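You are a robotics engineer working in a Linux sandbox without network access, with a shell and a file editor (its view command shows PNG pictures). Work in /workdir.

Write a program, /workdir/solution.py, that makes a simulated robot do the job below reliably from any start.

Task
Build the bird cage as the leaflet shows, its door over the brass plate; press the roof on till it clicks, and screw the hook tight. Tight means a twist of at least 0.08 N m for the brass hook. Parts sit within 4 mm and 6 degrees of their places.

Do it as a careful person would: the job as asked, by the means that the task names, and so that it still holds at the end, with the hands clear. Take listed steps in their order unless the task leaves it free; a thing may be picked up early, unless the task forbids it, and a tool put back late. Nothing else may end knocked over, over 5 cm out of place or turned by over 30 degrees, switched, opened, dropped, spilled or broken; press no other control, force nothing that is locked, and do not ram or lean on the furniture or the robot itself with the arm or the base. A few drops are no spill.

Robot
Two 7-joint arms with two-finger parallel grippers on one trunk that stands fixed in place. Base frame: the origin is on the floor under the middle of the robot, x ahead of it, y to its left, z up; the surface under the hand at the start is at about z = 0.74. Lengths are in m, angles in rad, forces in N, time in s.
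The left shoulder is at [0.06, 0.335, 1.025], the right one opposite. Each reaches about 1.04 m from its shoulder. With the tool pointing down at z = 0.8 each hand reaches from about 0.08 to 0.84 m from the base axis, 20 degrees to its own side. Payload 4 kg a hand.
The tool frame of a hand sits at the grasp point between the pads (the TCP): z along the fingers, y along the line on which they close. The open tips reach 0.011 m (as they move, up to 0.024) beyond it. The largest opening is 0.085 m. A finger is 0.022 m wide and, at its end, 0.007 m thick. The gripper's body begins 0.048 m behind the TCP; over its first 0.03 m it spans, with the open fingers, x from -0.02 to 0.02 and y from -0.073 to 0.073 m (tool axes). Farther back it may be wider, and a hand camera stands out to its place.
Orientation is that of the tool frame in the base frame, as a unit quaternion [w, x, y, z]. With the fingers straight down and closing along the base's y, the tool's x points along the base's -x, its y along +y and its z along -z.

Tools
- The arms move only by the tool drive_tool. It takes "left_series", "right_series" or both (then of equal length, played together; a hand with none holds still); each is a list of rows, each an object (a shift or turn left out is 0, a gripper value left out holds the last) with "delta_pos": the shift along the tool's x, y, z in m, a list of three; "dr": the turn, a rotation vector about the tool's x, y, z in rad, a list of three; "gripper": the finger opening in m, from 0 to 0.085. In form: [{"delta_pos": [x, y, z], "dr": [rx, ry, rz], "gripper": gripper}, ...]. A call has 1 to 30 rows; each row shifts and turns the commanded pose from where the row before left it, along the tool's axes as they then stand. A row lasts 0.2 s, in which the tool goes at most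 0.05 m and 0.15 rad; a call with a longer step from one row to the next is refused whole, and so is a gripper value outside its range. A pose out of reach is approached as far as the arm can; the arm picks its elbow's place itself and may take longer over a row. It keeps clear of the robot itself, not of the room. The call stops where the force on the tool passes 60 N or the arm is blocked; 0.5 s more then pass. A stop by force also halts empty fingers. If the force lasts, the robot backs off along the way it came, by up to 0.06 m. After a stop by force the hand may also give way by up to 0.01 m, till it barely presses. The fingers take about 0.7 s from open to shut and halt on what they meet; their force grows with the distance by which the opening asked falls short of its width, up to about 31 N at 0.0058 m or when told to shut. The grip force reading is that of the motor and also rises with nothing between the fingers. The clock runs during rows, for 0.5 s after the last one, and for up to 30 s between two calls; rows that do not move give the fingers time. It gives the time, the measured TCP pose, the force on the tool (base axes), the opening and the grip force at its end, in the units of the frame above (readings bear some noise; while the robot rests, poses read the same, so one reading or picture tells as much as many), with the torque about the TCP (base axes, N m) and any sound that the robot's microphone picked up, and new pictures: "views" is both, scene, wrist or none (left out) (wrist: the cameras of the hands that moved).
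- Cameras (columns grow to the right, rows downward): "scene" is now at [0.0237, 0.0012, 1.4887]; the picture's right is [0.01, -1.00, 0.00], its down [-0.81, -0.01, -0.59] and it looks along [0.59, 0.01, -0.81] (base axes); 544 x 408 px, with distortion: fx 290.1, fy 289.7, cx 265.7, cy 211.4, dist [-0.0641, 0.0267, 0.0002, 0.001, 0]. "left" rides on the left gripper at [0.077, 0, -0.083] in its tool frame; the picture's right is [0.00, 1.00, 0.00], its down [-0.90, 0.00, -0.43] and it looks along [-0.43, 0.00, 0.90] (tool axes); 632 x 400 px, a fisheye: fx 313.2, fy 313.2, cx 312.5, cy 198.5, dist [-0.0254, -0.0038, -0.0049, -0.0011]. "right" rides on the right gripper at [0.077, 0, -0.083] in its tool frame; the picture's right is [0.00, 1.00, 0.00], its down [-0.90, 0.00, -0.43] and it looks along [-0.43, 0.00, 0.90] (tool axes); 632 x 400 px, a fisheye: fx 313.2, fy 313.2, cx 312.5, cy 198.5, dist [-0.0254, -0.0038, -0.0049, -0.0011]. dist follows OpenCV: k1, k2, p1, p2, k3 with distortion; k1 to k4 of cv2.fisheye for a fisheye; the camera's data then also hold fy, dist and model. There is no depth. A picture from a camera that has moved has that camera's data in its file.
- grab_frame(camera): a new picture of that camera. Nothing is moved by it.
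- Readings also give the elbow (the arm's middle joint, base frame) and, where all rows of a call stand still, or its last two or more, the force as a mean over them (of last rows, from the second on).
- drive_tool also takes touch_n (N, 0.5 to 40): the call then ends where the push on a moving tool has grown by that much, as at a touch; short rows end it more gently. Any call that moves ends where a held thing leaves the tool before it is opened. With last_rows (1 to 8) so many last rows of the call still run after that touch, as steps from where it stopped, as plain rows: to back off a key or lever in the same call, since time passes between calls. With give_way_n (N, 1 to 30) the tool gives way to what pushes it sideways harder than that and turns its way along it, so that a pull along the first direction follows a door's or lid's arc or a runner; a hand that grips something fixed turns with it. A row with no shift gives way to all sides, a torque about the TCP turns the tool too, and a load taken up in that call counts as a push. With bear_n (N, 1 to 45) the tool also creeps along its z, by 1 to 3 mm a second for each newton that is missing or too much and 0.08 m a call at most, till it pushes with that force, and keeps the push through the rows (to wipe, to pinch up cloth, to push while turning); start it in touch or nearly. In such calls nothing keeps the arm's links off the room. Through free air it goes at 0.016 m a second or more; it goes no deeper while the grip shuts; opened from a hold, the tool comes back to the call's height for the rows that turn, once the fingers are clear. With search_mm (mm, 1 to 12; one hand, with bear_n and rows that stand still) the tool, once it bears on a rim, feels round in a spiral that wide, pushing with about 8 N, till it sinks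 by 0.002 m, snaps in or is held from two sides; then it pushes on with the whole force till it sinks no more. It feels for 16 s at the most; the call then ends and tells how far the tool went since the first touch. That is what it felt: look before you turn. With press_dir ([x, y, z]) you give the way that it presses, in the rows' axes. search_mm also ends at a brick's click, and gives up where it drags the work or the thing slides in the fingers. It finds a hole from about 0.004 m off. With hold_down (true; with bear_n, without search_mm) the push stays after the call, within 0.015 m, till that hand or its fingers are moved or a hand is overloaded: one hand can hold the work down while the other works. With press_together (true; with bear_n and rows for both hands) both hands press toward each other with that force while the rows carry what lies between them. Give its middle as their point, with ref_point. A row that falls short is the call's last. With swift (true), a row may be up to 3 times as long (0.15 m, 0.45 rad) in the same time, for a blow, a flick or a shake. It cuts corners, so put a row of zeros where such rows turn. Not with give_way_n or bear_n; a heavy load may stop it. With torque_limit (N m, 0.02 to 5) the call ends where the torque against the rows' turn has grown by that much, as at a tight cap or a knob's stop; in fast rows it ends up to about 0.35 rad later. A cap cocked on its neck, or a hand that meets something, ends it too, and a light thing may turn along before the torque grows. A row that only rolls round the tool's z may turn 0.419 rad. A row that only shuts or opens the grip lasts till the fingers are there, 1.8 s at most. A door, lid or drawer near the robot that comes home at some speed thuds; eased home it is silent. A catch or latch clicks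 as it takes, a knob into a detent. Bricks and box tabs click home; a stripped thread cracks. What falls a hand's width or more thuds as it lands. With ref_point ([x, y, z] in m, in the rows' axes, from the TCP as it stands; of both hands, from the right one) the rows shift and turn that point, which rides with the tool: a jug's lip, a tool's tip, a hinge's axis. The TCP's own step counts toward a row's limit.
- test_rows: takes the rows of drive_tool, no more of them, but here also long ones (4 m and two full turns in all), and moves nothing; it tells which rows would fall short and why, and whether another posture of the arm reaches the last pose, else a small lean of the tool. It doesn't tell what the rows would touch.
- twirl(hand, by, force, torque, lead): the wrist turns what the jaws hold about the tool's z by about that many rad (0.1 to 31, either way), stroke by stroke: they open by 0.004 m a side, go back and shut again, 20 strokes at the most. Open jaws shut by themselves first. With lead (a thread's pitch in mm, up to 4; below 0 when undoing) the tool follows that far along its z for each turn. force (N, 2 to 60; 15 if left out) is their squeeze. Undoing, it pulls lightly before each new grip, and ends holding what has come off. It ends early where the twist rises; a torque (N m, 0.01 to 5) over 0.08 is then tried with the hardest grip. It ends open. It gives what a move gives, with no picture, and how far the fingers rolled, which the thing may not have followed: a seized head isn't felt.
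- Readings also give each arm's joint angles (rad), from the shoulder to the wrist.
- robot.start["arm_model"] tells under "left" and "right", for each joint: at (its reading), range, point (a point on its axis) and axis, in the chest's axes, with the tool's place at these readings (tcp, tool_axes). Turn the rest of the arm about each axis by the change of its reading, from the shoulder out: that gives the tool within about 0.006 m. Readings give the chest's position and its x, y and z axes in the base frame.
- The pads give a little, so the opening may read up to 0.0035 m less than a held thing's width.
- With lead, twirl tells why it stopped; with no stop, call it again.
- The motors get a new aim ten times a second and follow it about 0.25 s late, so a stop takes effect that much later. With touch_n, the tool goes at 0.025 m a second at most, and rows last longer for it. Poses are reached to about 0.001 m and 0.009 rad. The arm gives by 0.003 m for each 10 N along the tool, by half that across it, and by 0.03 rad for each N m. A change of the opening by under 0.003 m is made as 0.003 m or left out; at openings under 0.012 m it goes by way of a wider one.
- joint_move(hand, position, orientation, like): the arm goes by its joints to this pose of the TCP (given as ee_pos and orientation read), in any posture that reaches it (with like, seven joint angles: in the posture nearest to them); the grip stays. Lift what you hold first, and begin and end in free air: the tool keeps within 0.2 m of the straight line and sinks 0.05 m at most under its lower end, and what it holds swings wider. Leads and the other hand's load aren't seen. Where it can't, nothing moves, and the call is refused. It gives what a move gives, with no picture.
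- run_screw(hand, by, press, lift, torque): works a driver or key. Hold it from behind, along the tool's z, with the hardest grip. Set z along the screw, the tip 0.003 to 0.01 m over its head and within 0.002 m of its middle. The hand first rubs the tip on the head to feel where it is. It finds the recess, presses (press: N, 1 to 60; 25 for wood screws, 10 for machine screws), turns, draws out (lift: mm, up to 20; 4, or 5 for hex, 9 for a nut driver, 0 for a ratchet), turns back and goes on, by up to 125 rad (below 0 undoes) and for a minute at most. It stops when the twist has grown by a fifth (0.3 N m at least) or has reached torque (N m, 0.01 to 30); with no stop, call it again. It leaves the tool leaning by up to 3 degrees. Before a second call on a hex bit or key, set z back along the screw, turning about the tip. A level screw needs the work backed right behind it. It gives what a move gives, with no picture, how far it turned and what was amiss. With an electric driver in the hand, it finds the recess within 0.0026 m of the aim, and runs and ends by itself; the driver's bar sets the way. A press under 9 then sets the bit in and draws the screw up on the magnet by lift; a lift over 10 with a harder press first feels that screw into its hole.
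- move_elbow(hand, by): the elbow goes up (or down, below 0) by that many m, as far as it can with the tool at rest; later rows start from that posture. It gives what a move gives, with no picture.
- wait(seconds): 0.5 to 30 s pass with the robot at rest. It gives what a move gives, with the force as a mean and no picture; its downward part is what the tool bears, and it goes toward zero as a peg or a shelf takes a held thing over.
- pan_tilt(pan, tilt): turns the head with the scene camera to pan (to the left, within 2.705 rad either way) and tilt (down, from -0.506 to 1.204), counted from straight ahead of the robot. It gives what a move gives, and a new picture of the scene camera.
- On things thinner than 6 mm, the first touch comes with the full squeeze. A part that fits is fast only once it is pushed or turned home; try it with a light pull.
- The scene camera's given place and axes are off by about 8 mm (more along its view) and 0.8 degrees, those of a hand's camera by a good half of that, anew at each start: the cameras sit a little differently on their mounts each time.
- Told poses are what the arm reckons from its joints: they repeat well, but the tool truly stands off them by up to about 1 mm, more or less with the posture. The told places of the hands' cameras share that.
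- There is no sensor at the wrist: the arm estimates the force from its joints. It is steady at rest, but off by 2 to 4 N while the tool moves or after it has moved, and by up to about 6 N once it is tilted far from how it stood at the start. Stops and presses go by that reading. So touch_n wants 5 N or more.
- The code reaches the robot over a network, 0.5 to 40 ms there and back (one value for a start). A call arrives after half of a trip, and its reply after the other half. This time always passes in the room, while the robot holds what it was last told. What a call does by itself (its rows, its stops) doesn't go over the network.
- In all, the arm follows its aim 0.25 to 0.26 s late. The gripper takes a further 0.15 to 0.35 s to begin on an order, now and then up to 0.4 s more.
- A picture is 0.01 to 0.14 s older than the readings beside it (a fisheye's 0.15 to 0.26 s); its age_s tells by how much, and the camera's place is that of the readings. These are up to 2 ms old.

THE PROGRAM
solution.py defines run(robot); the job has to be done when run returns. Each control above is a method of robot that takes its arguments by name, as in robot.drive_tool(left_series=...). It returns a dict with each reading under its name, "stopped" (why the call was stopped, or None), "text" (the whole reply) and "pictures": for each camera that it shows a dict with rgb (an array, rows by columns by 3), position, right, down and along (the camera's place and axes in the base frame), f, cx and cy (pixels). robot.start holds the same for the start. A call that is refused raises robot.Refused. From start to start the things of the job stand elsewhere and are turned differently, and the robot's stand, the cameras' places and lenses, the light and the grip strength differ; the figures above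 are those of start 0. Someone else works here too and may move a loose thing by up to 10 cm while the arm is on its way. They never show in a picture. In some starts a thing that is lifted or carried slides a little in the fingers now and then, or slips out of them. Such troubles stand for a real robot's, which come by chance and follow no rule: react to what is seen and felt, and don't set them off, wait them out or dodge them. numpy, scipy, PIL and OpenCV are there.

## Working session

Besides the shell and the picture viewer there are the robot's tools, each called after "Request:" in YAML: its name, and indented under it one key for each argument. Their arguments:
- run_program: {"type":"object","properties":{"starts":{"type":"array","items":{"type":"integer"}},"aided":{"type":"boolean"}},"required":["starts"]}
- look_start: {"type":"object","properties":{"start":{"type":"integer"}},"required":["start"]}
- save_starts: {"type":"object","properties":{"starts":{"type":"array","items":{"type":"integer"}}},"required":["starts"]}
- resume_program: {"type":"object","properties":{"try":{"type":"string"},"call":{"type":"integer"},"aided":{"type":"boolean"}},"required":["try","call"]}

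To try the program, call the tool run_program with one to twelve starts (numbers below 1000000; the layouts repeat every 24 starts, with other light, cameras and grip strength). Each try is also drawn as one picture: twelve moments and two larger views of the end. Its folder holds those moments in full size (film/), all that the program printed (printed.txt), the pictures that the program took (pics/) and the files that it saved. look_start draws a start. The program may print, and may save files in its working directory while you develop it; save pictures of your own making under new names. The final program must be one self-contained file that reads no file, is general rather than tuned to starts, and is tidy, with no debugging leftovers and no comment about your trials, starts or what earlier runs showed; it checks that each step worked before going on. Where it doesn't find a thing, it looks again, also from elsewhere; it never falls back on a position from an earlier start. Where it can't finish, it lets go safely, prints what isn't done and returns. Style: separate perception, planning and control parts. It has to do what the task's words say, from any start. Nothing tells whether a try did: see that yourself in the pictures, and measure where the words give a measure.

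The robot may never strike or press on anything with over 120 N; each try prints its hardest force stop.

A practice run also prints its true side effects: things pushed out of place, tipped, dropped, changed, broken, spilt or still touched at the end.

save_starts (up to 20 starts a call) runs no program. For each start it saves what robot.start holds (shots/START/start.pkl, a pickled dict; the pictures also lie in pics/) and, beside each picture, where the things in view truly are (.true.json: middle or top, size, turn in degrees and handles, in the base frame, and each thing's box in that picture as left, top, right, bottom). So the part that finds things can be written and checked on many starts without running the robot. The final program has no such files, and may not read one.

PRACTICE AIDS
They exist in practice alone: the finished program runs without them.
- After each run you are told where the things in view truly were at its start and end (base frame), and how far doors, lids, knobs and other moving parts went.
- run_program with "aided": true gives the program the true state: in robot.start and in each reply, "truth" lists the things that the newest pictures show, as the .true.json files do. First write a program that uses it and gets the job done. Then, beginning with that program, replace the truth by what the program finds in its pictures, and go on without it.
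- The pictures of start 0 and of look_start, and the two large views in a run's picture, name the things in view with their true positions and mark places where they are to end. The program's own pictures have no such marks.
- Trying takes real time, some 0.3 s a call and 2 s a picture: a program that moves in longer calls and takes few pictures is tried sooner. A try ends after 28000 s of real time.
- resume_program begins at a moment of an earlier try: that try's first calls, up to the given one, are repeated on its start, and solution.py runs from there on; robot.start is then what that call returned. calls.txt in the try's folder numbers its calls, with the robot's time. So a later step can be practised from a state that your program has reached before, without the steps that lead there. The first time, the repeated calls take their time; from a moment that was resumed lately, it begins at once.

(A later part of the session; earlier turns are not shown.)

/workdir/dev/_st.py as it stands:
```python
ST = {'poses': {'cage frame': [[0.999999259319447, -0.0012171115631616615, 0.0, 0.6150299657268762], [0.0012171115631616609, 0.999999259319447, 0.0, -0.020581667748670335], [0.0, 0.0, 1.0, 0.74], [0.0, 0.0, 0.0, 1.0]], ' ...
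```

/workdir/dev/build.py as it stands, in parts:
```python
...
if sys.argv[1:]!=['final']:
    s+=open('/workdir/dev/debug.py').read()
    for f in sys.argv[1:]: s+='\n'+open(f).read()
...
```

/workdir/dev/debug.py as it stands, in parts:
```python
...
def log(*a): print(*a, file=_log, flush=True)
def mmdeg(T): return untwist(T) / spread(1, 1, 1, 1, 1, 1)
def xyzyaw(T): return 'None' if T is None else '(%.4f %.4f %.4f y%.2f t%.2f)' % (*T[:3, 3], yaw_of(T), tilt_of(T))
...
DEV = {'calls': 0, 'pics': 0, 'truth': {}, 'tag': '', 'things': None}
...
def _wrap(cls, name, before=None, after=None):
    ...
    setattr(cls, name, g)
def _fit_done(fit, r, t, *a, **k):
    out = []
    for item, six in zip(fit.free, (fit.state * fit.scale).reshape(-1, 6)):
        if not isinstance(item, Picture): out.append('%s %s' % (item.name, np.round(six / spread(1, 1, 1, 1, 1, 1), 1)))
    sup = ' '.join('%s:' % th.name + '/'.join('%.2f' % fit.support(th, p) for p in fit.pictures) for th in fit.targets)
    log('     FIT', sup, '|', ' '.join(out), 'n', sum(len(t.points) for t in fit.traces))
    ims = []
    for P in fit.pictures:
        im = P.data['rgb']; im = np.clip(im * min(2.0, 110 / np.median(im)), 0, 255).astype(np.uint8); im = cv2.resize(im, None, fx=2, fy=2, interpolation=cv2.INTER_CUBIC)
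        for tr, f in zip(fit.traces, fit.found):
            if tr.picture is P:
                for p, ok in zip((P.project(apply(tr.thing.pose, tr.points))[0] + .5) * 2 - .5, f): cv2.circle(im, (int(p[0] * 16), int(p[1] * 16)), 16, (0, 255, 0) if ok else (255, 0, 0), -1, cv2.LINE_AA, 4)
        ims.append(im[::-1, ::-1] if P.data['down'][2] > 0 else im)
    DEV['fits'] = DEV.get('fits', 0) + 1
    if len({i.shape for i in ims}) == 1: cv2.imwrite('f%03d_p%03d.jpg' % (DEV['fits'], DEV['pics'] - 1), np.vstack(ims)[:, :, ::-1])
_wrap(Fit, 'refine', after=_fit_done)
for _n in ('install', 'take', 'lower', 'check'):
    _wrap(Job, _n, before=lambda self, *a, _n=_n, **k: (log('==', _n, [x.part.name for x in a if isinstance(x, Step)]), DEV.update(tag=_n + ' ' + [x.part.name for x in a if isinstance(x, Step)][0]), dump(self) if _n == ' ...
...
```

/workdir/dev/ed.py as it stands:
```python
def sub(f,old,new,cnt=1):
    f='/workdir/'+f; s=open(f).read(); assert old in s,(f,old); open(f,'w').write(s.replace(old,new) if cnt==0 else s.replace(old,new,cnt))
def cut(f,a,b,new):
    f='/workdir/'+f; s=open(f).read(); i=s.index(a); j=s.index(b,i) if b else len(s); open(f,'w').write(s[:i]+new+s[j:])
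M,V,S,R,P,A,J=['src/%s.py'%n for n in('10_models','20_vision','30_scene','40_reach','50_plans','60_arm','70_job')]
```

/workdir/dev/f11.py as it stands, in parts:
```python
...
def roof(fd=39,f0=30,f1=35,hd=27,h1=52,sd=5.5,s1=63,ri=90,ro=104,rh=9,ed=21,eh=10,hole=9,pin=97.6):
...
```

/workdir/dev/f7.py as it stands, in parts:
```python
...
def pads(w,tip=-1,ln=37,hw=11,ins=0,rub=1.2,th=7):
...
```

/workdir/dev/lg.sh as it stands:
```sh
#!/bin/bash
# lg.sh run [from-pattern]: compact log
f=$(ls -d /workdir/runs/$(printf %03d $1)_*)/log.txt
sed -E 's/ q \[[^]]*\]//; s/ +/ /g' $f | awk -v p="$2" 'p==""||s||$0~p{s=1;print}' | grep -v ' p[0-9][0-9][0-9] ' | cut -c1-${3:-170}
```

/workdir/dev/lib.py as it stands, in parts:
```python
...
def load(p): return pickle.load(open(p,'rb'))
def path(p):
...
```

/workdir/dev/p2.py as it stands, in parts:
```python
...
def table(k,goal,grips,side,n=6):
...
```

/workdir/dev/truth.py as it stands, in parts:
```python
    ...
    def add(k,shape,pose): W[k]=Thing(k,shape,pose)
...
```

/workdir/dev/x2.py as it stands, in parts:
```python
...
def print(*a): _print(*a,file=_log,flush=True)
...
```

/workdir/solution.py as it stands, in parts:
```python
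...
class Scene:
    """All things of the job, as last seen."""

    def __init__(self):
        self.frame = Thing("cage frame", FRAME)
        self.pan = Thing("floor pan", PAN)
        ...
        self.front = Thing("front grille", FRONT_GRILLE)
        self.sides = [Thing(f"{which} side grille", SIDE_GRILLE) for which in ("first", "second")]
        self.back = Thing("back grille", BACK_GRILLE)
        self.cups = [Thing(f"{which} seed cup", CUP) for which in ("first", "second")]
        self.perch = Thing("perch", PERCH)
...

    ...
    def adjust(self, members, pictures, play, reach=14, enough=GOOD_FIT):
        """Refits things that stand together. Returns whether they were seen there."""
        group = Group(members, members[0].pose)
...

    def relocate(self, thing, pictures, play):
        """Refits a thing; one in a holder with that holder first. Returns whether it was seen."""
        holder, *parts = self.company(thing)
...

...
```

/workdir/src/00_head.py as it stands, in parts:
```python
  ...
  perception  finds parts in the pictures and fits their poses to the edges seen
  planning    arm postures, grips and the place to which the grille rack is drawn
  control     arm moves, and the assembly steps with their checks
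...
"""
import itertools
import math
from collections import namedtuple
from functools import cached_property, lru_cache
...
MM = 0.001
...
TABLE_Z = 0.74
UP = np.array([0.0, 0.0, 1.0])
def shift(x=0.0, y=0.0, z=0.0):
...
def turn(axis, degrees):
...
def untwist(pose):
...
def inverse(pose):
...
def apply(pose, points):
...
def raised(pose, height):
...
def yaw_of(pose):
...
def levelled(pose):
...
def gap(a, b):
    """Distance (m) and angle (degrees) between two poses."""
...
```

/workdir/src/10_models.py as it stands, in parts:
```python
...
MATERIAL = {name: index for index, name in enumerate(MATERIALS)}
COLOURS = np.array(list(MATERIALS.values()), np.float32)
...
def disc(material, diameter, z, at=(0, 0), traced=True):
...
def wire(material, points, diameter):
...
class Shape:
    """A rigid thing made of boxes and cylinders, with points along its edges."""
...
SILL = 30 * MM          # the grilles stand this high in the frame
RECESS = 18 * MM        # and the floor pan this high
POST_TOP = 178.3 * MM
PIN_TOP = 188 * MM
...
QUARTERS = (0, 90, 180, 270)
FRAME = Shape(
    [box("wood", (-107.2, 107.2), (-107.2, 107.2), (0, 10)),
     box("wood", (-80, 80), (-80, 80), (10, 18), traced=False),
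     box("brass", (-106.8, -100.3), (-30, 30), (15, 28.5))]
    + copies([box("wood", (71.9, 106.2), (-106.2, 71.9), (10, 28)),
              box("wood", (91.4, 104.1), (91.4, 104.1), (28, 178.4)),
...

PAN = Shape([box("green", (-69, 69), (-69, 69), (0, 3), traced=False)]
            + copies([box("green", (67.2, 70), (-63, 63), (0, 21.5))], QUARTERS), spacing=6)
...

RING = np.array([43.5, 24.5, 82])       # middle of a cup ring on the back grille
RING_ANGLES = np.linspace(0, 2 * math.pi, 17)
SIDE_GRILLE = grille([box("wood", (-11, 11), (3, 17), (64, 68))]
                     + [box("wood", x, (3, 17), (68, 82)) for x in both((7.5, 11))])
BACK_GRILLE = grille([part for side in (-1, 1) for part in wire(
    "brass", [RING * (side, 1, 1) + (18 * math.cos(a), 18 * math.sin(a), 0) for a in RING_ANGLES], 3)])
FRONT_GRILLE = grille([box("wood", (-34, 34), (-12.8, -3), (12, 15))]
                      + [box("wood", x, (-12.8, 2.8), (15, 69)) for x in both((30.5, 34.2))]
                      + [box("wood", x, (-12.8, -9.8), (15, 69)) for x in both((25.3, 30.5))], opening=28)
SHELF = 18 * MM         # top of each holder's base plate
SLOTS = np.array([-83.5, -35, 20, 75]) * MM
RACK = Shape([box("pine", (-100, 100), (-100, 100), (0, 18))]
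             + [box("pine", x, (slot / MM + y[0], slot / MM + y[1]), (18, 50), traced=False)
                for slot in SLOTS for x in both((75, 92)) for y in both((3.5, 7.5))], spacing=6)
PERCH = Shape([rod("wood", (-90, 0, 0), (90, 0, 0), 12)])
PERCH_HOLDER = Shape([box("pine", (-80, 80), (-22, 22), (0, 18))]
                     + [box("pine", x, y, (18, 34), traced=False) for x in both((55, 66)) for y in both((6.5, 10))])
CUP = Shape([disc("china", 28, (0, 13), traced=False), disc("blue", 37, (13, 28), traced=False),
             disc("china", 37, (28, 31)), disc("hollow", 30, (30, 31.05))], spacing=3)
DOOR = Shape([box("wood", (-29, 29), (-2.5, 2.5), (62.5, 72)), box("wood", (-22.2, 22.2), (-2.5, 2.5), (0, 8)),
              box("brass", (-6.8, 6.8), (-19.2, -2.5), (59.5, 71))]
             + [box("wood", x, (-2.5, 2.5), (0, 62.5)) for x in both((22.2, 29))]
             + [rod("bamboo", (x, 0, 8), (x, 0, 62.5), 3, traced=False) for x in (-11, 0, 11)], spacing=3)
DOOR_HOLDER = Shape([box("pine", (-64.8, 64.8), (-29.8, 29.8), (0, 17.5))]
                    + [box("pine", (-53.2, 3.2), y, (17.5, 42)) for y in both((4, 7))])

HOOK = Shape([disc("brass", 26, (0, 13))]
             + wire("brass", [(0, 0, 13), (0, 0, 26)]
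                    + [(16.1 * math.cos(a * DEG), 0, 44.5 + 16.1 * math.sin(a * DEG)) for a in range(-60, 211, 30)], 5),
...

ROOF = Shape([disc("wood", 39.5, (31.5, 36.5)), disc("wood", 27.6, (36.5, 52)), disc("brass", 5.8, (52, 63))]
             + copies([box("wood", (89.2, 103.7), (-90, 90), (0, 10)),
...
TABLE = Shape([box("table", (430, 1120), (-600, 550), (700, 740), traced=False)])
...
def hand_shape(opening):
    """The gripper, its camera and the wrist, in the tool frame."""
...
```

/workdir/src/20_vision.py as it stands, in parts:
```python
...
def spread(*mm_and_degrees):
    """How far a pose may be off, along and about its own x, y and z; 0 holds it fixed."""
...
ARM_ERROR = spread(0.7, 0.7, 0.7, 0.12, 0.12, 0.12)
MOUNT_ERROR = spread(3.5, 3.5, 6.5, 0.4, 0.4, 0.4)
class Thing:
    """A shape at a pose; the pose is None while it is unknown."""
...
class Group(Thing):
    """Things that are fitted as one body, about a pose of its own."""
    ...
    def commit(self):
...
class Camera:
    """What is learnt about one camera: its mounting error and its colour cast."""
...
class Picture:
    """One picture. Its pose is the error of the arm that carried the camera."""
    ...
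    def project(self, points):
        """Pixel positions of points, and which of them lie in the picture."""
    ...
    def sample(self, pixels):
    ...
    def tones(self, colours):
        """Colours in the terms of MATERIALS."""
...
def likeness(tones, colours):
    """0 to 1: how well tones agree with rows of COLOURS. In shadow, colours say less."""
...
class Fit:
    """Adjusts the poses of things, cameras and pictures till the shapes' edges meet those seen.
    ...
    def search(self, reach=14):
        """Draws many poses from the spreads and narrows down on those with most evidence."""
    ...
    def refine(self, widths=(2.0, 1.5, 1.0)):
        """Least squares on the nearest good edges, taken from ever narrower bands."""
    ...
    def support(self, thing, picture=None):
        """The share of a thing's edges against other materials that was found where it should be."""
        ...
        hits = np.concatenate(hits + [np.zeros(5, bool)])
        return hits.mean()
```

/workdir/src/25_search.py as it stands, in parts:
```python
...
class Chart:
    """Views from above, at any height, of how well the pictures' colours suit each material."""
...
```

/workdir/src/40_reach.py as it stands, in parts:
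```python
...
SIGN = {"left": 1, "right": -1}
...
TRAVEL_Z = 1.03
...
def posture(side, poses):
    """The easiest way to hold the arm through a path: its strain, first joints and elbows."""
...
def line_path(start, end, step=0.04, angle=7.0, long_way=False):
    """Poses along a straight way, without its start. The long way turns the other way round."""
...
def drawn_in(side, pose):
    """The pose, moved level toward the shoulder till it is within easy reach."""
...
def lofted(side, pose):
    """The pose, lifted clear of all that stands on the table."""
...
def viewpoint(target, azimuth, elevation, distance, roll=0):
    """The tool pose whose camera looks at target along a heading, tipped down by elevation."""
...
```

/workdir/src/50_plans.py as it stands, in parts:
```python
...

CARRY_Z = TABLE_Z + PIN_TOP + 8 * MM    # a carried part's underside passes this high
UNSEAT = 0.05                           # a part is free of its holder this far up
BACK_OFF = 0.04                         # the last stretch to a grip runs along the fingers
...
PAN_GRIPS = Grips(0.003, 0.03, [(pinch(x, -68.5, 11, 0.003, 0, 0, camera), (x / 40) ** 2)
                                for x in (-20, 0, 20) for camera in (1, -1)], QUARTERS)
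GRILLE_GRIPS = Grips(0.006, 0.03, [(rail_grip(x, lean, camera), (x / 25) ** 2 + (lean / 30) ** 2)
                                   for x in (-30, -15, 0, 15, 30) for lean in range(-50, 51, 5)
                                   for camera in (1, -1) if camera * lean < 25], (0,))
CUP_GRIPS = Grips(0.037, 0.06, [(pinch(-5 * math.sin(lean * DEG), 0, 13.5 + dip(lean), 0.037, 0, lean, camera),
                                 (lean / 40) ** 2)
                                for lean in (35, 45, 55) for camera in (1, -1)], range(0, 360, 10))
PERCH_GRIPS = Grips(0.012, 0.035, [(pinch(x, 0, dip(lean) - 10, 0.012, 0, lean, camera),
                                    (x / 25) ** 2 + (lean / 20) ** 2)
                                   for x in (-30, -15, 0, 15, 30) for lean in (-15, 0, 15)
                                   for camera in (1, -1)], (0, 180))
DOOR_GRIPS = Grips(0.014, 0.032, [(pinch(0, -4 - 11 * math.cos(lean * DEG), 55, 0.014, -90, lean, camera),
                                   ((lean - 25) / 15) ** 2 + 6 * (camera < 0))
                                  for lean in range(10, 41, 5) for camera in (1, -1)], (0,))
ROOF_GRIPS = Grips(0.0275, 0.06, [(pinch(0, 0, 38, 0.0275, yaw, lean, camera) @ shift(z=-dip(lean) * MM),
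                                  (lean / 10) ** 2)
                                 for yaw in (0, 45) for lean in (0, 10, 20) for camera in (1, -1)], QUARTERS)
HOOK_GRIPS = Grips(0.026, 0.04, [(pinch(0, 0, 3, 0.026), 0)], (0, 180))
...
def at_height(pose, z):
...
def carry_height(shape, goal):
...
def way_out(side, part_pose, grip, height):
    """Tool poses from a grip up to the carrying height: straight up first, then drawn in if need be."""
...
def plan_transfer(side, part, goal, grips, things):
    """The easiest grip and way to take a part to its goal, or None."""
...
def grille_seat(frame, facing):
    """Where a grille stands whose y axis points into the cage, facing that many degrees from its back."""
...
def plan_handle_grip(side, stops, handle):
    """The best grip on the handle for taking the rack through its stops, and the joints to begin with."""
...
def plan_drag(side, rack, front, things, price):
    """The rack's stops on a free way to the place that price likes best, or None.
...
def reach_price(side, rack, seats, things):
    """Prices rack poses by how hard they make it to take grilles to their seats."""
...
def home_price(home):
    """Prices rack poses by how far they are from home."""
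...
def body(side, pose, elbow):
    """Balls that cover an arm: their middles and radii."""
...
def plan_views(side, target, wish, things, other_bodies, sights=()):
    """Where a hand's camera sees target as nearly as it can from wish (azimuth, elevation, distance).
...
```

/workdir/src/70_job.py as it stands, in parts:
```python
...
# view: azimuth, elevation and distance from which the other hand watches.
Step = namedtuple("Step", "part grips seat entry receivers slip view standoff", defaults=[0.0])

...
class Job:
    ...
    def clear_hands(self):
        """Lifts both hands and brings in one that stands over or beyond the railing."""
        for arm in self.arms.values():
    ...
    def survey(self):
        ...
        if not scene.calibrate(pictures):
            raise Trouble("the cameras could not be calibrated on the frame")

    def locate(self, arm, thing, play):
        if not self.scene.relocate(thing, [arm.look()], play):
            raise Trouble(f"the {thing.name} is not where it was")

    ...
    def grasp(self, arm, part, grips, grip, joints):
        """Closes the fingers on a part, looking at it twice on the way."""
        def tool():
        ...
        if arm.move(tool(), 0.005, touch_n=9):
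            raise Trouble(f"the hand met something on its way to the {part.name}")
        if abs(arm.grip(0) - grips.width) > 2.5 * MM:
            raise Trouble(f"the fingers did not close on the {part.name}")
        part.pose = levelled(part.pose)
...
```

```bash
cd /workdir && dev/lg.sh 15 "== lower ..roof" 200 | head -24; echo; dev/lg.sh 19 "" 300 | grep -v '^ *FIT' | cut -c1-260 | tail -22 | head -12; echo; grep -l "left the" runs/*/log.txt; dev/lg.sh 20 "" 260 | grep -A1 " twirl " | tail -3; cat runs/023_start5/pics/009_left.json | head -c 900; head -5 runs/023_start5/calls.txt | cut -c1-200
```

```text
== lower ['roof']
 #74 r drive 8 {'touch_n': 6} [0.6095, -0.0204, 0.9849] F [-0.5, -0.1, 1.6] [-0.19, 0.19, 0.02] w 0.0279 ey -0.18 t 854.1
 #75 r drive 3 {'touch_n': 6} [0.6094, -0.0204, 0.9847] F [-1.8, -0.9, 6.8] [-0.2, 0.07, 0.0] w 0.0279 ey -0.18 t 855.4
 LOWERED [-0.15 -0.29 2.19 -0.08 0.36 0.01]
 #80 r drive 6 {'bear_n': 10} [0.6095, -0.0204, 0.9846] F [-1.9, 0.3, 9.1] [-0.27, 0.15, 0.02] w 0.0279 ey -0.18 t 859.2
 #81 r drive 6 {'bear_n': 18} [0.6097, -0.0202, 0.9844] F [-5.5, -1.3, 16.6] [-0.29, 0.23, 0.02] w 0.0279 ey -0.18 t 860.9
 #82 r drive 6 {'bear_n': 26} [0.6103, -0.0204, 0.9803] F [-8.7, -2.6, 22.0] [-0.34, 0.21, 0.03] w 0.0279 ey -0.18 t 862.6
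 >> heard: snap
 #83 r drive 6 {'bear_n': 34} [0.6109, -0.0204, 0.979] F [-13.5, -4.7, 31.9] [-0.48, 0.46, -0.03] w 0.0279 ey -0.18 t 864.3
 #84 r drive 6 {'bear_n': 42} [0.6109, -0.0204, 0.9789] F [-15.0, -5.7, 38.3] [-0.54, 0.55, -0.05] w 0.0279 ey -0.18 t 866.0
 #89 r drive 1 [0.6111, -0.0204, 0.9788] F [0.1, 0.0, 2.4] [-0.3, 0.23, 0.01] w 0.0359 ey -0.18 t 870.0
 #90 r drive 5 [0.6078, -0.0205, 0.9896] F [1.0, -0.4, 1.0] [-0.26, 0.38, -0.2] w 0.0357 ey -0.18 t 872.0
== check ['roof']
 FIT roof:0.77/0.71 cage frame:0.34/0.80 | roof [ 1. -0.2 -1.1 0. -0.5 -0.1] n 946
 CHECK [ 0.84 -0.49 1.1 -0.05 -0.15 -0.1 ] (0.6142 -0.0201 0.9194 y179.97 t0.16)
 #95 r drive 2 [0.6077, -0.0205, 1.0298] F [0.6, -0.1, 1.2] [-0.28, 0.52, -0.02] w 0.0357 ey -0.18 t 876.7
 #96 l drive 2 [0.4825, 0.1115, 1.1195] F [1.8, -0.2, 2.8] [0.07, 0.38, -0.12] w 0.0853 ey 0.33 t 877.6

 start [0.6159, -0.0207, 1.0148] [1.3, -0.7, 1.6] [-0.11, 0.42, -0.11] [{'name': 'brass hook', 'centre': [0.615, -0.02, 1.019], 'size': [0.038, 0.026, 0.063], 'yaw': 173.0, 'tilt': 2, 'foot_top_z': [0.987, 1.051]}]
 #3 r drive 1 [0.6159, -0.0205, 1.0123] F [1.3, -0.8, 1.7] [-0.1, 0.43, -0.07] w 0.026 ey -0.21 t 934.0
 #4 r drive 5 {'bear_n': 8, 'search_mm': 3} [0.6168, -0.0204, 1.0048] F [2.2, -2.5, 8.1] [-0.26, 0.29, -0.15] w 0.026 ey -0.21 t 951.7
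 >> the right tool went since the first touch: [0.0003, 0.0, -0.0009]
 searched [0.6168, -0.0204, 1.0048] [2.0, -2.6, 8.0] [-0.23, 0.25, -0.17] [{'name': 'brass hook', 'centre': [0.615, -0.02, 1.01], 'size': [0.038, 0.026, 0.063], 'yaw': 174.0, 'tilt': 0, 'foot_top_z': [0.978, 1.042]}]
 #7 r drive 4 {'touch_n': 5} [0.6167, -0.0204, 1.0048] F [0.4, -2.5, 1.5] [-0.17, 0.22, -0.14] w 0.026 ey -0.21 t 954.4
 >> stopped in row 4 (right hand): the force on the tool changed by as much as was asked; the commanded pose now lies on the row's line, as far along as the tool got
 touched [0.6167, -0.0203, 1.0048] [-0.5, -4.4, 1.6] [-0.15, 0.22, -0.12] [{'name': 'brass hook', 'centre': [0.615, -0.02, 1.01], 'size': [0.038, 0.026, 0.063], 'yaw': 174.0, 'tilt': 0, 'foot_top_z': [0.978, 1.042]}]
 #10 l drive 2 [0.5537, 0.1448, 1.0519] F [2.3, -0.7, 2.5] [0.2, 0.27, -0.3] w 0.0853 ey 0.42 t 956.3
 #11 r drive 6 {'bear_n': 6} [0.6144, -0.0199, 1.0044] F [-5.7, -5.6, 5.3] [-0.07, 0.02, -0.01] w 0.026 ey -0.20 t 959.2
 turned [0.6143, -0.0199, 1.0044] [-5.9, -5.6, 5.7] [-0.09, 0.04, 0.0] [{'name': 'brass hook', 'centre': [0.614, -0.018, 1.01], 'size': [0.038, 0.026, 0.063], 'yaw': 84.0, 'tilt': 0, 'foot_top_z': [0.978, 1.042]}]
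 #14 r drive 6 {'bear_n': 6} [0.6141, -0.0184, 1.0042] F [-5.8, -3.8, 5.1] [-0.18, 0.55, -0.01] w 0.026 ey -0.18 t 963.1

runs/018_start0/log.txt
--
 #10 r twirl 0 {'by': 25, 'force': 15, 'torque': 0.12, 'lead': 1.0} [0.6117, -0.0169, 1.0006] F [2.5, -0.1, 0.8] [-0.22, 0.56, 0.06] w 0.038 ey -0.19 t 1153.2
 >> fingers rolled: 9.652 | strokes: 6 | stopped: the twist at the wrist rose to the torque asked for
{"position": [0.4846, 0.2798, 1.1583], "right": [0.0026, -1.0, -0.0006], "down": [-0.9965, -0.0026, -0.084], "along": [0.084, 0.0008, -0.9965], "f": 313.2, "cx": 312.5, "cy": 198.5, "fy": 313.2, "dist": [-0.0254, -0.0038, -0.0049, -0.0011], "model": "fisheye", "age_s": 0.217}1 2.4 s drive_tool
2 5.0 s drive_tool
3 14.5 s joint_move
4 21.7 s joint_move
5 25.2 s joint_move
```

```bash
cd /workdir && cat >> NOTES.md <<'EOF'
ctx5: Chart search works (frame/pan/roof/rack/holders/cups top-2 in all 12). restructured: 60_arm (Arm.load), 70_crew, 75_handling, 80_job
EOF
cp -r src dev/src_ctx4
cat > src/30_scene.py <<'EOF'
# ======================================================================================
# Perception: the things on the table
# ======================================================================================

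ROUGH = spread(7, 7, 0, 0, 0, 4)
FINE = spread(2, 2, 0, 0, 0, 1.2)
POOR_FIT, GOOD_FIT, SURE_FIT = 0.25, 0.4, 0.6      # shares of a thing's edges that are found

# The yaws at which each shape is sought, counted from its last one.
YAWS = {FRAME: range(-44, 45, 4), PAN: range(-45, 45, 5), ROOF: range(-44, 45, 4), RACK: range(-180, 180, 4),
        PERCH_HOLDER: range(-90, 90, 5), DOOR_HOLDER: range(-180, 180, 6), CUP: [0]}


def arm_errors(pictures):
    return {picture: ARM_ERROR for picture in pictures}


class Scene:
    """All things of the job, as last seen."""

    def __init__(self):
        self.frame = Thing("cage frame", FRAME)
        self.pan = Thing("floor pan", PAN)
        self.rack = Thing("grille rack", RACK)
        self.front = Thing("front grille", FRONT_GRILLE)
        self.sides = [Thing(f"{which} side grille", SIDE_GRILLE) for which in ("first", "second")]
        self.back = Thing("back grille", BACK_GRILLE)
        self.cups = [Thing(f"{which} seed cup", CUP) for which in ("first", "second")]
        self.perch = Thing("perch", PERCH)
        self.perch_holder = Thing("perch holder", PERCH_HOLDER)
        self.door = Thing("sliding door", DOOR)
        self.door_holder = Thing("door holder", DOOR_HOLDER)
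        self.roof = Thing("roof", ROOF)
        self.hook = Thing("hook", HOOK)
        self.table = Thing("table", TABLE, np.eye(4))
        grilles = [self.front, *self.sides, self.back]
        self.things = [self.frame, self.pan, self.roof, self.rack, *grilles, self.perch_holder, self.perch,
                       self.door_holder, self.door, self.hook, *self.cups]
        # The parts that each holder has in it, with their places and how far they may be off those.
        self.holders = {
            self.frame: {},
            self.rack: {grille: shift(0, slot, SHELF) for grille, slot in zip(grilles, SLOTS)},
            self.perch_holder: {self.perch: shift(z=0.032)},
            self.door_holder: {self.door: shift(-0.025, 0, SHELF), self.hook: shift(0.045, 0, SHELF) @ turn("z", 90)}}
        self.slack = {self.frame: spread(1, 1, 0, 0, 0, 1), self.rack: spread(4, 0.6, 0, 1.2, 0, 0.3),
                      self.perch_holder: spread(4, 0.7, 0, 0, 0, 0.5), self.door_holder: spread(2, 1, 0, 1.5, 0, 2)}

    def company(self, thing):
        """The thing with its holder and all else that is in that holder, the holder first."""
        for holder, parts in self.holders.items():
            if thing is holder or thing in parts:
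                return [holder, *parts]
        return [thing]

    def take_out(self, part):
        """Notes that a part has left its holder. Returns that holder and the part's place in it."""
        holder = self.company(part)[0]
        return None if holder is part else (holder, self.holders[holder].pop(part))

    def put_in(self, part, holder, place):
        self.holders[holder][part] = place

    def scenery(self, without=()):
        return [thing for thing in self.things + [self.table] if thing not in without and thing.pose is not None]

    def adjust(self, members, pictures, play, enough=GOOD_FIT):
        """Refits things that stand together. Returns whether they were seen there."""
        group = Group(members, members[0].pose)
        fit = Fit(pictures, [group], self.scenery(members), {group: play, **arm_errors(pictures)}).search().refine()
        seen = fit.best_support(group) > enough
        if seen:
            group.commit()
        return seen

    def relocate(self, thing, pictures, play):
        """Refits a thing; one in a holder with that holder first. Returns whether it was seen."""
        holder, *parts = self.company(thing)
        if not parts:
            return self.adjust([thing], pictures, play)
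        if not self.adjust([holder] + parts, pictures, play, POOR_FIT):
            return False
        seen = {part: self.adjust([part], pictures, self.slack[holder]) for part in parts}
        return seen.get(thing, any(seen.values()))

    def find(self, thing, pictures):
        """Searches the table for a thing, with all that it holds. Returns whether it was found."""
        places = {thing: np.eye(4), **self.holders.get(thing, {})}
        group = Group([Thing(member.name, member.shape, place) for member, place in places.items()], np.eye(4))
        yaws = np.add(YAWS[thing.shape], 0 if thing.pose is None else yaw_of(thing.pose))
        scenery = self.scenery(places)
        best, found = SURE_FIT, None
        for group.pose in itertools.islice(Chart(pictures, scenery).places(group.shape, yaws), 5):
            near = sorted(pictures, key=lambda picture: np.linalg.norm((picture.view - group.pose)[:2, 3]))[:2]
            fit = Fit(near, [group], scenery, {group: ROUGH, **arm_errors(near)}).search().refine()
            if fit.best_support(group) > best:
                best, found = fit.best_support(group), group.pose
        if found is not None:
            for member, place in places.items():
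                member.pose = found @ place
        return found is not None

    def take_stock(self, pictures):
        """Finds everything anew. Returns the things that are not seen."""
        missing = []
        for thing in self.things:
            if thing is self.company(thing)[0] and (thing.shape not in YAWS or not self.find(thing, pictures)):
                missing += self.company(thing)
        return missing

    def face_plate(self, pictures):
        """Turns the frame's pose so that its brass plate lies where the most brass is seen."""
        def brass(pose, picture):
            pixels, inside = picture.project(apply(pose, PLATE))
            return np.mean(inside * likeness(picture.tones(picture.sample(pixels[None]))[0], COLOURS[MATERIAL["brass"]]))

        self.frame.pose = max((self.frame.pose @ turn("z", yaw) for yaw in QUARTERS),
                              key=lambda pose: sum(brass(pose, picture) ** 2 for picture in pictures))

    @staticmethod
    def calibrate_on_pads(pictures):
        """Fits the hand cameras' mounting errors to the finger pads."""
        for camera in {picture.camera: None for picture in pictures}:
            own = [picture for picture in pictures if picture.camera is camera]
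            camera.pose = np.eye(4)
            Fit(own, [], [], {camera: MOUNT_ERROR}, fingers=True).search(40).search(24).search(10).refine()

    def calibrate_on_frame(self, pictures):
        """Fits the mounting errors to the pads and the frame at once. Returns whether all pictures agree."""
        Fit(pictures, [self.frame], self.scenery(), {self.frame: ROUGH}).search().refine()
        free = {self.frame: ROUGH, **{picture.camera: MOUNT_ERROR for picture in pictures}, **arm_errors(pictures)}
        fit = Fit(pictures, [self.frame], self.scenery(), free, fingers=True).refine((3, 2, 1.5)).refine()
        return all(fit.support(self.frame, picture) > GOOD_FIT for picture in pictures)

    def refit_cage(self, pictures, hands):
        """Refits the frame, which may slide, and moves its parts along. Returns whether it was seen."""
        cage = Group(self.company(self.frame), self.frame.pose)
        free = {self.frame: FINE, **arm_errors(pictures)}
        seen = Fit(pictures, [self.frame], self.scenery() + hands, free).search().refine().best_support(self.frame)
        if seen > POOR_FIT:
            cage.pose = self.frame.pose
        cage.commit()
        return seen > POOR_FIT

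    def sight(self, part, pivot, play, pictures, hands, receivers=None):
        """Fits a part that may have moved about pivot. Returns whether it was seen.

        With receivers (the parts that it goes into, with their play) it is fitted against the cage.
        """
        held = Group([part], pivot)
        cage = {} if receivers is None else {self.frame: 0 * FINE, **receivers}
        best, found = GOOD_FIT, None
        for widening, reach in ((1, 14), (2.5, 24), (5, 40)):
            held.pose = pivot
            free = {held: np.where(play > play.max() / 50, play * widening, play), **arm_errors(pictures), **cage}
            fit = Fit(pictures, [held, *cage], self.scenery([part]) + hands, free).search(reach).refine()
            if fit.best_support(held) > best:
                best, found = fit.best_support(held), held.pose
            if best > SURE_FIT:
                break
        if found is not None:
            held.pose = found
            held.commit()
        return found is not None


EOF
python3 - <<'EOF'
exec(open('dev/ed.py').read())
sub(S,"{held: np.where(play > play.max() / 50, play * widening, play),","{held: play * np.where(play > LOOSE, widening, 1),")
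sub(S,"POOR_FIT, GOOD_FIT","LOOSE = spread(1.5, 1.5, 1.5, 1.2, 1.2, 1.2)        # more play than this marks a way in which a part can slip\nPOOR_FIT, GOOD_FIT")
sub(V,"""        return hits.mean()
""","""        return hits.mean()

    def best_support(self, thing):
        return max(self.support(thing, picture) for picture in self.pictures)
""")
sub(M,"""PAN = Shape(""","""PLATE = np.linspace((-103.5, -27, 28.5), (-103.5, 27, 28.5), 13) * MM      # along the top of the brass plate

PAN = Shape(""")
sub(M,"""HOOK = Shape([disc("brass", 26, (0, 13))]
             + wire(""","""COLLAR = Shape([disc("brass", 26, (0, 13))], spacing=2)
HOOK = Shape(COLLAR.solids
             + wire(""")
sub(P,"CARRY_Z = TABLE_Z + PIN_TOP + 8 * MM    #","CARRY_Z = TABLE_Z + PIN_TOP + 16 * MM   #")
EOF
cat > src/60_arm.py <<'EOF'
# ======================================================================================
# Control: the arms
# ======================================================================================

class Trouble(Exception):
    """Something did not go as planned."""


class Rig:
    """The robot, its newest readings and a count of the clicks heard."""

    def __init__(self, robot):
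        self.robot = robot
        self.readings = dict(robot.start)
        self.clicks = 0

    def call(self, control, **arguments):
        try:
            reply = getattr(self.robot, control)(**arguments)
        except self.robot.Refused as refusal:
            raise Trouble(f"the robot refused {control}: {refusal}") from refusal
        self.readings.update(reply)
        self.clicks += bool(re.search(r"heard:.*(snap|click)", reply["text"]))
        return reply


class Arm:
    """One arm and its load, whose pose it keeps up to date."""
    WIDE = 0.085

    def __init__(self, rig, side):
        self.rig, self.side = rig, side
        self.camera = Camera(side)
        self.aim = self.pose        # the pose last commanded
        self.way_back = None        # the pose through which it leaves a tight spot
        self.load = None
        self.hold = None            # the load's pose in the tool frame
        self.load_width = None

    def reading(self, name):
        return np.array(self.rig.readings[f"{self.side}_{name}"])

    @property
    def pose(self):
        pose = shift(*self.reading("ee_pos"))
        pose[:3, :3] = Rotation.from_quat(np.roll(self.reading("orientation"), -1)).as_matrix()
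        return pose

    @property
    def opening(self):
        return float(self.reading("gripper_width"))

    @property
    def push(self):
        """The force with which the tool bears down."""
        return self.reading("contact_force")[2]

    @property
    def hand(self):
        return Thing("hand", hand_shape(round(self.opening, 3)), self.pose)

    def carry(self, load):
        """Notes that the fingers hold this thing, as it is now thought to stand."""
        self.load, self.hold, self.load_width = load, inverse(self.pose) @ load.pose, self.opening

    def command(self, control, **arguments):
        reply = self.rig.call(control, **arguments)
        if "out of reach" in reply["text"]:
            reply["stopped"] = reply["stopped"] or "out of reach"
        if reply["stopped"]:
            self.aim = self.pose
        if self.load:
            self.load.pose = self.pose @ self.hold
            if "left the tool" in reply["text"] or self.opening < self.load_width / 2:
                lost, self.load = self.load, None
                raise Trouble(f"the {lost.name} slipped out of the fingers")
        return reply

    def play(self, rows, **options):
        return self.command("drive_tool", **{f"{self.side}_series": rows}, **options)["stopped"]

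    def follow(self, path, opening=None, **options):
        """Drives through the poses, one to a row. Returns why it stopped, or None."""
        steps = [untwist(inverse(a) @ b) for a, b in zip([self.aim] + path, path)]
        rows = [{"delta_pos": step[:3].tolist(), "dr": step[3:].tolist()} for step in steps]
        if opening is not None:
            rows[0]["gripper"] = float(opening)
        for first in range(0, len(rows), 30):
            self.aim = path[:first + 30][-1]
            stopped = self.play(rows[first:first + 30], **options)
            if stopped:
                return stopped
        return None

    def move(self, goal, step=0.04, angle=7.0, **options):
        return self.follow(line_path(self.aim, goal, step, angle), **options)

    def bring(self, place, step, angle=7.0, long_way=False, **options):
        """Moves the load to this place. Returns why it stopped, or None."""
        return self.follow(line_path(self.aim, place @ inverse(self.hold), step, angle, long_way), **options)

    def sink(self, z, step, force):
        """Lowers the load to this height. Returns whether it touched something first."""
        return bool(self.move(raised(self.aim, z - self.load.pose[2, 3]), step, touch_n=force))

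    def feel(self, force, width):
        """Bears down and feels round for the load to sink in, then eases off."""
        down = (-UP @ self.aim[:3, :3]).tolist()
        self.play([{}] * 5, bear_n=force, search_mm=width, press_dir=down)
        self.play([{}] * 4, bear_n=1, press_dir=down)
        self.aim = self.pose

    def travel(self, goal, joints=None):
        """Goes by the joints, so that it arrives in a chosen posture."""
        joints = posture(self.side, goal).joints if joints is None else joints
        if joints is None:
            raise Trouble(f"the {self.side} arm cannot reach its next pose")
        quaternion = np.roll(Rotation.from_matrix(goal[:3, :3]).as_quat(), 1)
        stopped = self.command("joint_move", hand=self.side, position=goal[:3, 3].tolist(),
                               orientation=quaternion.tolist(), like=joints.tolist())["stopped"]
        self.aim = self.pose if stopped else goal
        if gap(self.pose, goal)[0] > 10 * MM:
            raise Trouble(f"the {self.side} arm was stopped on its way: {stopped}")

    def grip(self, opening):
        self.load = None
        self.play([{"gripper": float(opening)}])
        return self.opening

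    def twirl(self, by, torque, lead):
        """Screws on what is between the jaws. Returns how far it turned, and whether the torque was reached."""
        reply = self.command("twirl", hand=self.side, by=by, force=15, torque=torque, lead=lead)
        self.aim = self.pose
        return abs(float(reply["fingers rolled"])), "rose to the torque" in (reply["stopped"] or "")

    def look(self):
        self.command("wait", seconds=0.5)
        reply = self.rig.call("grab_frame", camera=self.side)
        return Picture(reply["pictures"][self.side], self.camera, self.opening)


EOF
git mv 2>/dev/null; rm src/70_job.py
cat > src/70_crew.py <<'EOF'
# ======================================================================================
# Control: both arms at the table
# ======================================================================================

# Rounds of places (x, y on the hand's own side, camera's elevation and distance) from which the table is searched.
OVERVIEWS = [[(0.52, 0.28, 85, 0.40), (0.70, 0.25, 78, 0.44)],
             [(0.52, 0.13, 85, 0.42), (0.58, 0.38, 88, 0.42)],
             [(0.46, 0.22, 90, 0.38), (0.64, 0.16, 75, 0.42)]]
# Azimuth, elevation and roll of the views of the frame on which the left camera is calibrated.
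FRAME_VIEWS = [(-10, 55, 180), (-75, 55, 135), (-35, 65, 0)]


class Crew:
    """The two arms and what they have seen."""

    def __init__(self, robot):
        self.rig = Rig(robot)
        self.arms = {side: Arm(self.rig, side) for side in SIGN}
        self.scene = Scene()

    def other(self, arm):
        return self.arms["left" if arm.side == "right" else "right"]

    def arm_for(self, thing):
        return self.arms["left" if thing.pose[1, 3] > self.scene.frame.pose[1, 3] else "right"]

    def clear_hands(self):
        """Lifts both hands and brings in one that stands over or beyond the railing."""
        for arm in self.arms.values():
            if abs(arm.aim[1, 3]) > 0.45:
                arm.move(at_height(shift(x=0.25 - arm.aim[0, 3]) @ arm.aim, 1.2))
                if arm.aim[2, 3] < 1.17 or arm.move(shift(y=0.36 * SIGN[arm.side] - arm.aim[1, 3]) @ arm.aim):
                    raise Trouble(f"the {arm.side} hand cannot pass over the railing")
            elif arm.aim[2, 3] < 1.08:
                arm.move(at_height(arm.aim, 1.08))

    def rise(self, arm):
        """Takes an empty hand out of a tight spot and above all that stands on the table."""
        if arm.way_back is not None:
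            arm.move(arm.way_back, 0.015)
            arm.way_back = None
        top = max(thing.pose[2, 3] + thing.shape.high[2] for thing in self.scene.scenery())
        height = np.clip(top + 0.09, TRAVEL_Z, TRAVEL_Z + 0.09)
        if arm.aim[2, 3] < TRAVEL_Z - 5 * MM:
            arm.move(lofted(arm.side, arm.aim))
        if arm.aim[2, 3] < height - 0.02:
            arm.move(drawn_in(arm.side, at_height(arm.aim, height)))

    def park(self, *arms):
        for arm in arms or sorted(self.arms.values(), key=lambda arm: arm.way_back is None):
            rest = shift(0.33, 0.38 * SIGN[arm.side], 1.14) @ turn("x", 180)
            if gap(arm.aim, rest)[0] > 0.01:
                self.rise(arm)
                arm.travel(rest)

    def take_view(self, arm, target, wish, bodies, loads):
        """Brings a hand's camera to look at target. Returns whether there is such a view."""
        self.rise(arm)
        for way, joints in itertools.islice(plan_views(arm.side, target, wish, self.scene.things + loads, bodies), 8):
            try:
                arm.travel(way[0], joints)
            except Trouble:
                continue
            arm.way_back = way[1]
            arm.follow(line_path(way[0], way[1]) + line_path(way[1], way[2]), opening=Arm.WIDE)
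            return True
        return False

    def tour(self, views):
        """Takes pictures with each hand in turn; views gives the poses for a side's sign."""
        pictures = []
        self.park()
        for arm in self.arms.values():
            arm.grip(Arm.WIDE)
            for view in views(SIGN[arm.side]):
                arm.travel(lofted(arm.side, view))
                pictures.append(arm.look())
            self.park(arm)
        return pictures

    def overviews(self):
        """Yields pictures of the table, each time with more of them."""
        pictures = []
        for spots in OVERVIEWS:
            pictures += self.tour(lambda sign: [viewpoint((x, sign * y, TABLE_Z + 0.02), 0, elevation, distance)
                                                for x, y, elevation, distance in spots])
            yield pictures

    def survey(self):
        """Finds the frame, calibrates the hand cameras on it and finds all else."""
        scene = self.scene
        for pictures in self.overviews():
            scene.calibrate_on_pads(pictures)
            if not scene.find(scene.frame, pictures):
                continue
            middle = scene.frame.pose[:3, 3] + (0, 0, 0.08)
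            views = self.tour(lambda sign: [viewpoint(middle, sign * azimuth, elevation, 0.36, sign * roll)
                                            for azimuth, elevation, roll in FRAME_VIEWS])
            scene.face_plate(pictures + views)
            if not scene.calibrate_on_frame(views):
                raise Trouble("the cameras could not be calibrated on the frame")
            if scene.take_stock(pictures):
                self.look_around(scene.things)
            return
        raise Trouble("the cage frame is not found")

    def look_around(self, wanted):
        """Finds everything anew, looking from more places till the wanted things are seen."""
        for pictures in self.overviews():
            missing = [thing.name for thing in self.scene.take_stock(pictures) if thing in wanted]
            if not missing:
                return
        raise Trouble("not found: " + ", ".join(missing))

    def locate(self, arm, thing, play):
        if not self.scene.relocate(thing, [arm.look()], play):
            raise Trouble(f"the {thing.name} is not where it was")

    def grasp(self, arm, part, grips, grip, joints):
        """Closes the fingers on a part, looking at it twice on the way."""
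        def tool():
            return levelled(part.pose) @ grip

        self.park(self.other(arm))
        self.rise(arm)
        arm.travel(lofted(arm.side, tool()), joints)
        arm.grip(grips.opening)
        self.locate(arm, part, ROUGH)
        arm.move(raised(tool() @ shift(z=-BACK_OFF), 0.01))
        self.locate(arm, part, FINE)
        arm.way_back = tool() @ shift(z=-BACK_OFF)
        if arm.move(arm.way_back) or arm.move(tool(), 0.005, touch_n=9):
            raise Trouble(f"the hand met something on its way to the {part.name}")
        if abs(arm.grip(0) - grips.width) > min(2.5 * MM, grips.width / 2):
            arm.grip(grips.opening)
            raise Trouble(f"the fingers did not close on the {part.name}")
        part.pose = levelled(part.pose)
        arm.way_back = None
        arm.carry(part)

    @staticmethod
    def let_go(arm, opening):
        arm.grip(opening)
        arm.move(arm.aim @ shift(z=-BACK_OFF), 0.01)


EOF
cat > src/75_handling.py <<'EOF'
# ======================================================================================
# Control: one part's way into the cage
# ======================================================================================

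# seat: gives the part's goal; entry: how far above it the part first meets what receives it;
# receivers: the parts that it goes into, with their play; slip: its play in the fingers (tool axes);
# view: azimuth (mirrored for the left camera), elevation and distance from which the other hand watches;
# standoff: how far beside its seat, along the seat's y, it comes down to its entry.
Step = namedtuple("Step", "part grips seat entry receivers slip view standoff", defaults=[0.0])


class Handling:
    """Takes one part to its seat with one hand, while the other one watches."""
    SEATED = 4 * MM     # a part that stops higher than this over its seat has not gone in

    def __init__(self, crew, step):
        self.crew, self.scene, self.step, self.part = crew, crew.scene, step, step.part
        nearer = crew.arm_for(step.part)
        for self.arm in (nearer, crew.other(nearer)):
            self.plan = plan_transfer(self.arm.side, step.part, step.seat(), step.grips, self.scene.things)
            if self.plan:
                break
        else:
            raise Trouble(f"there is no way to take the {step.part.name} to its place")
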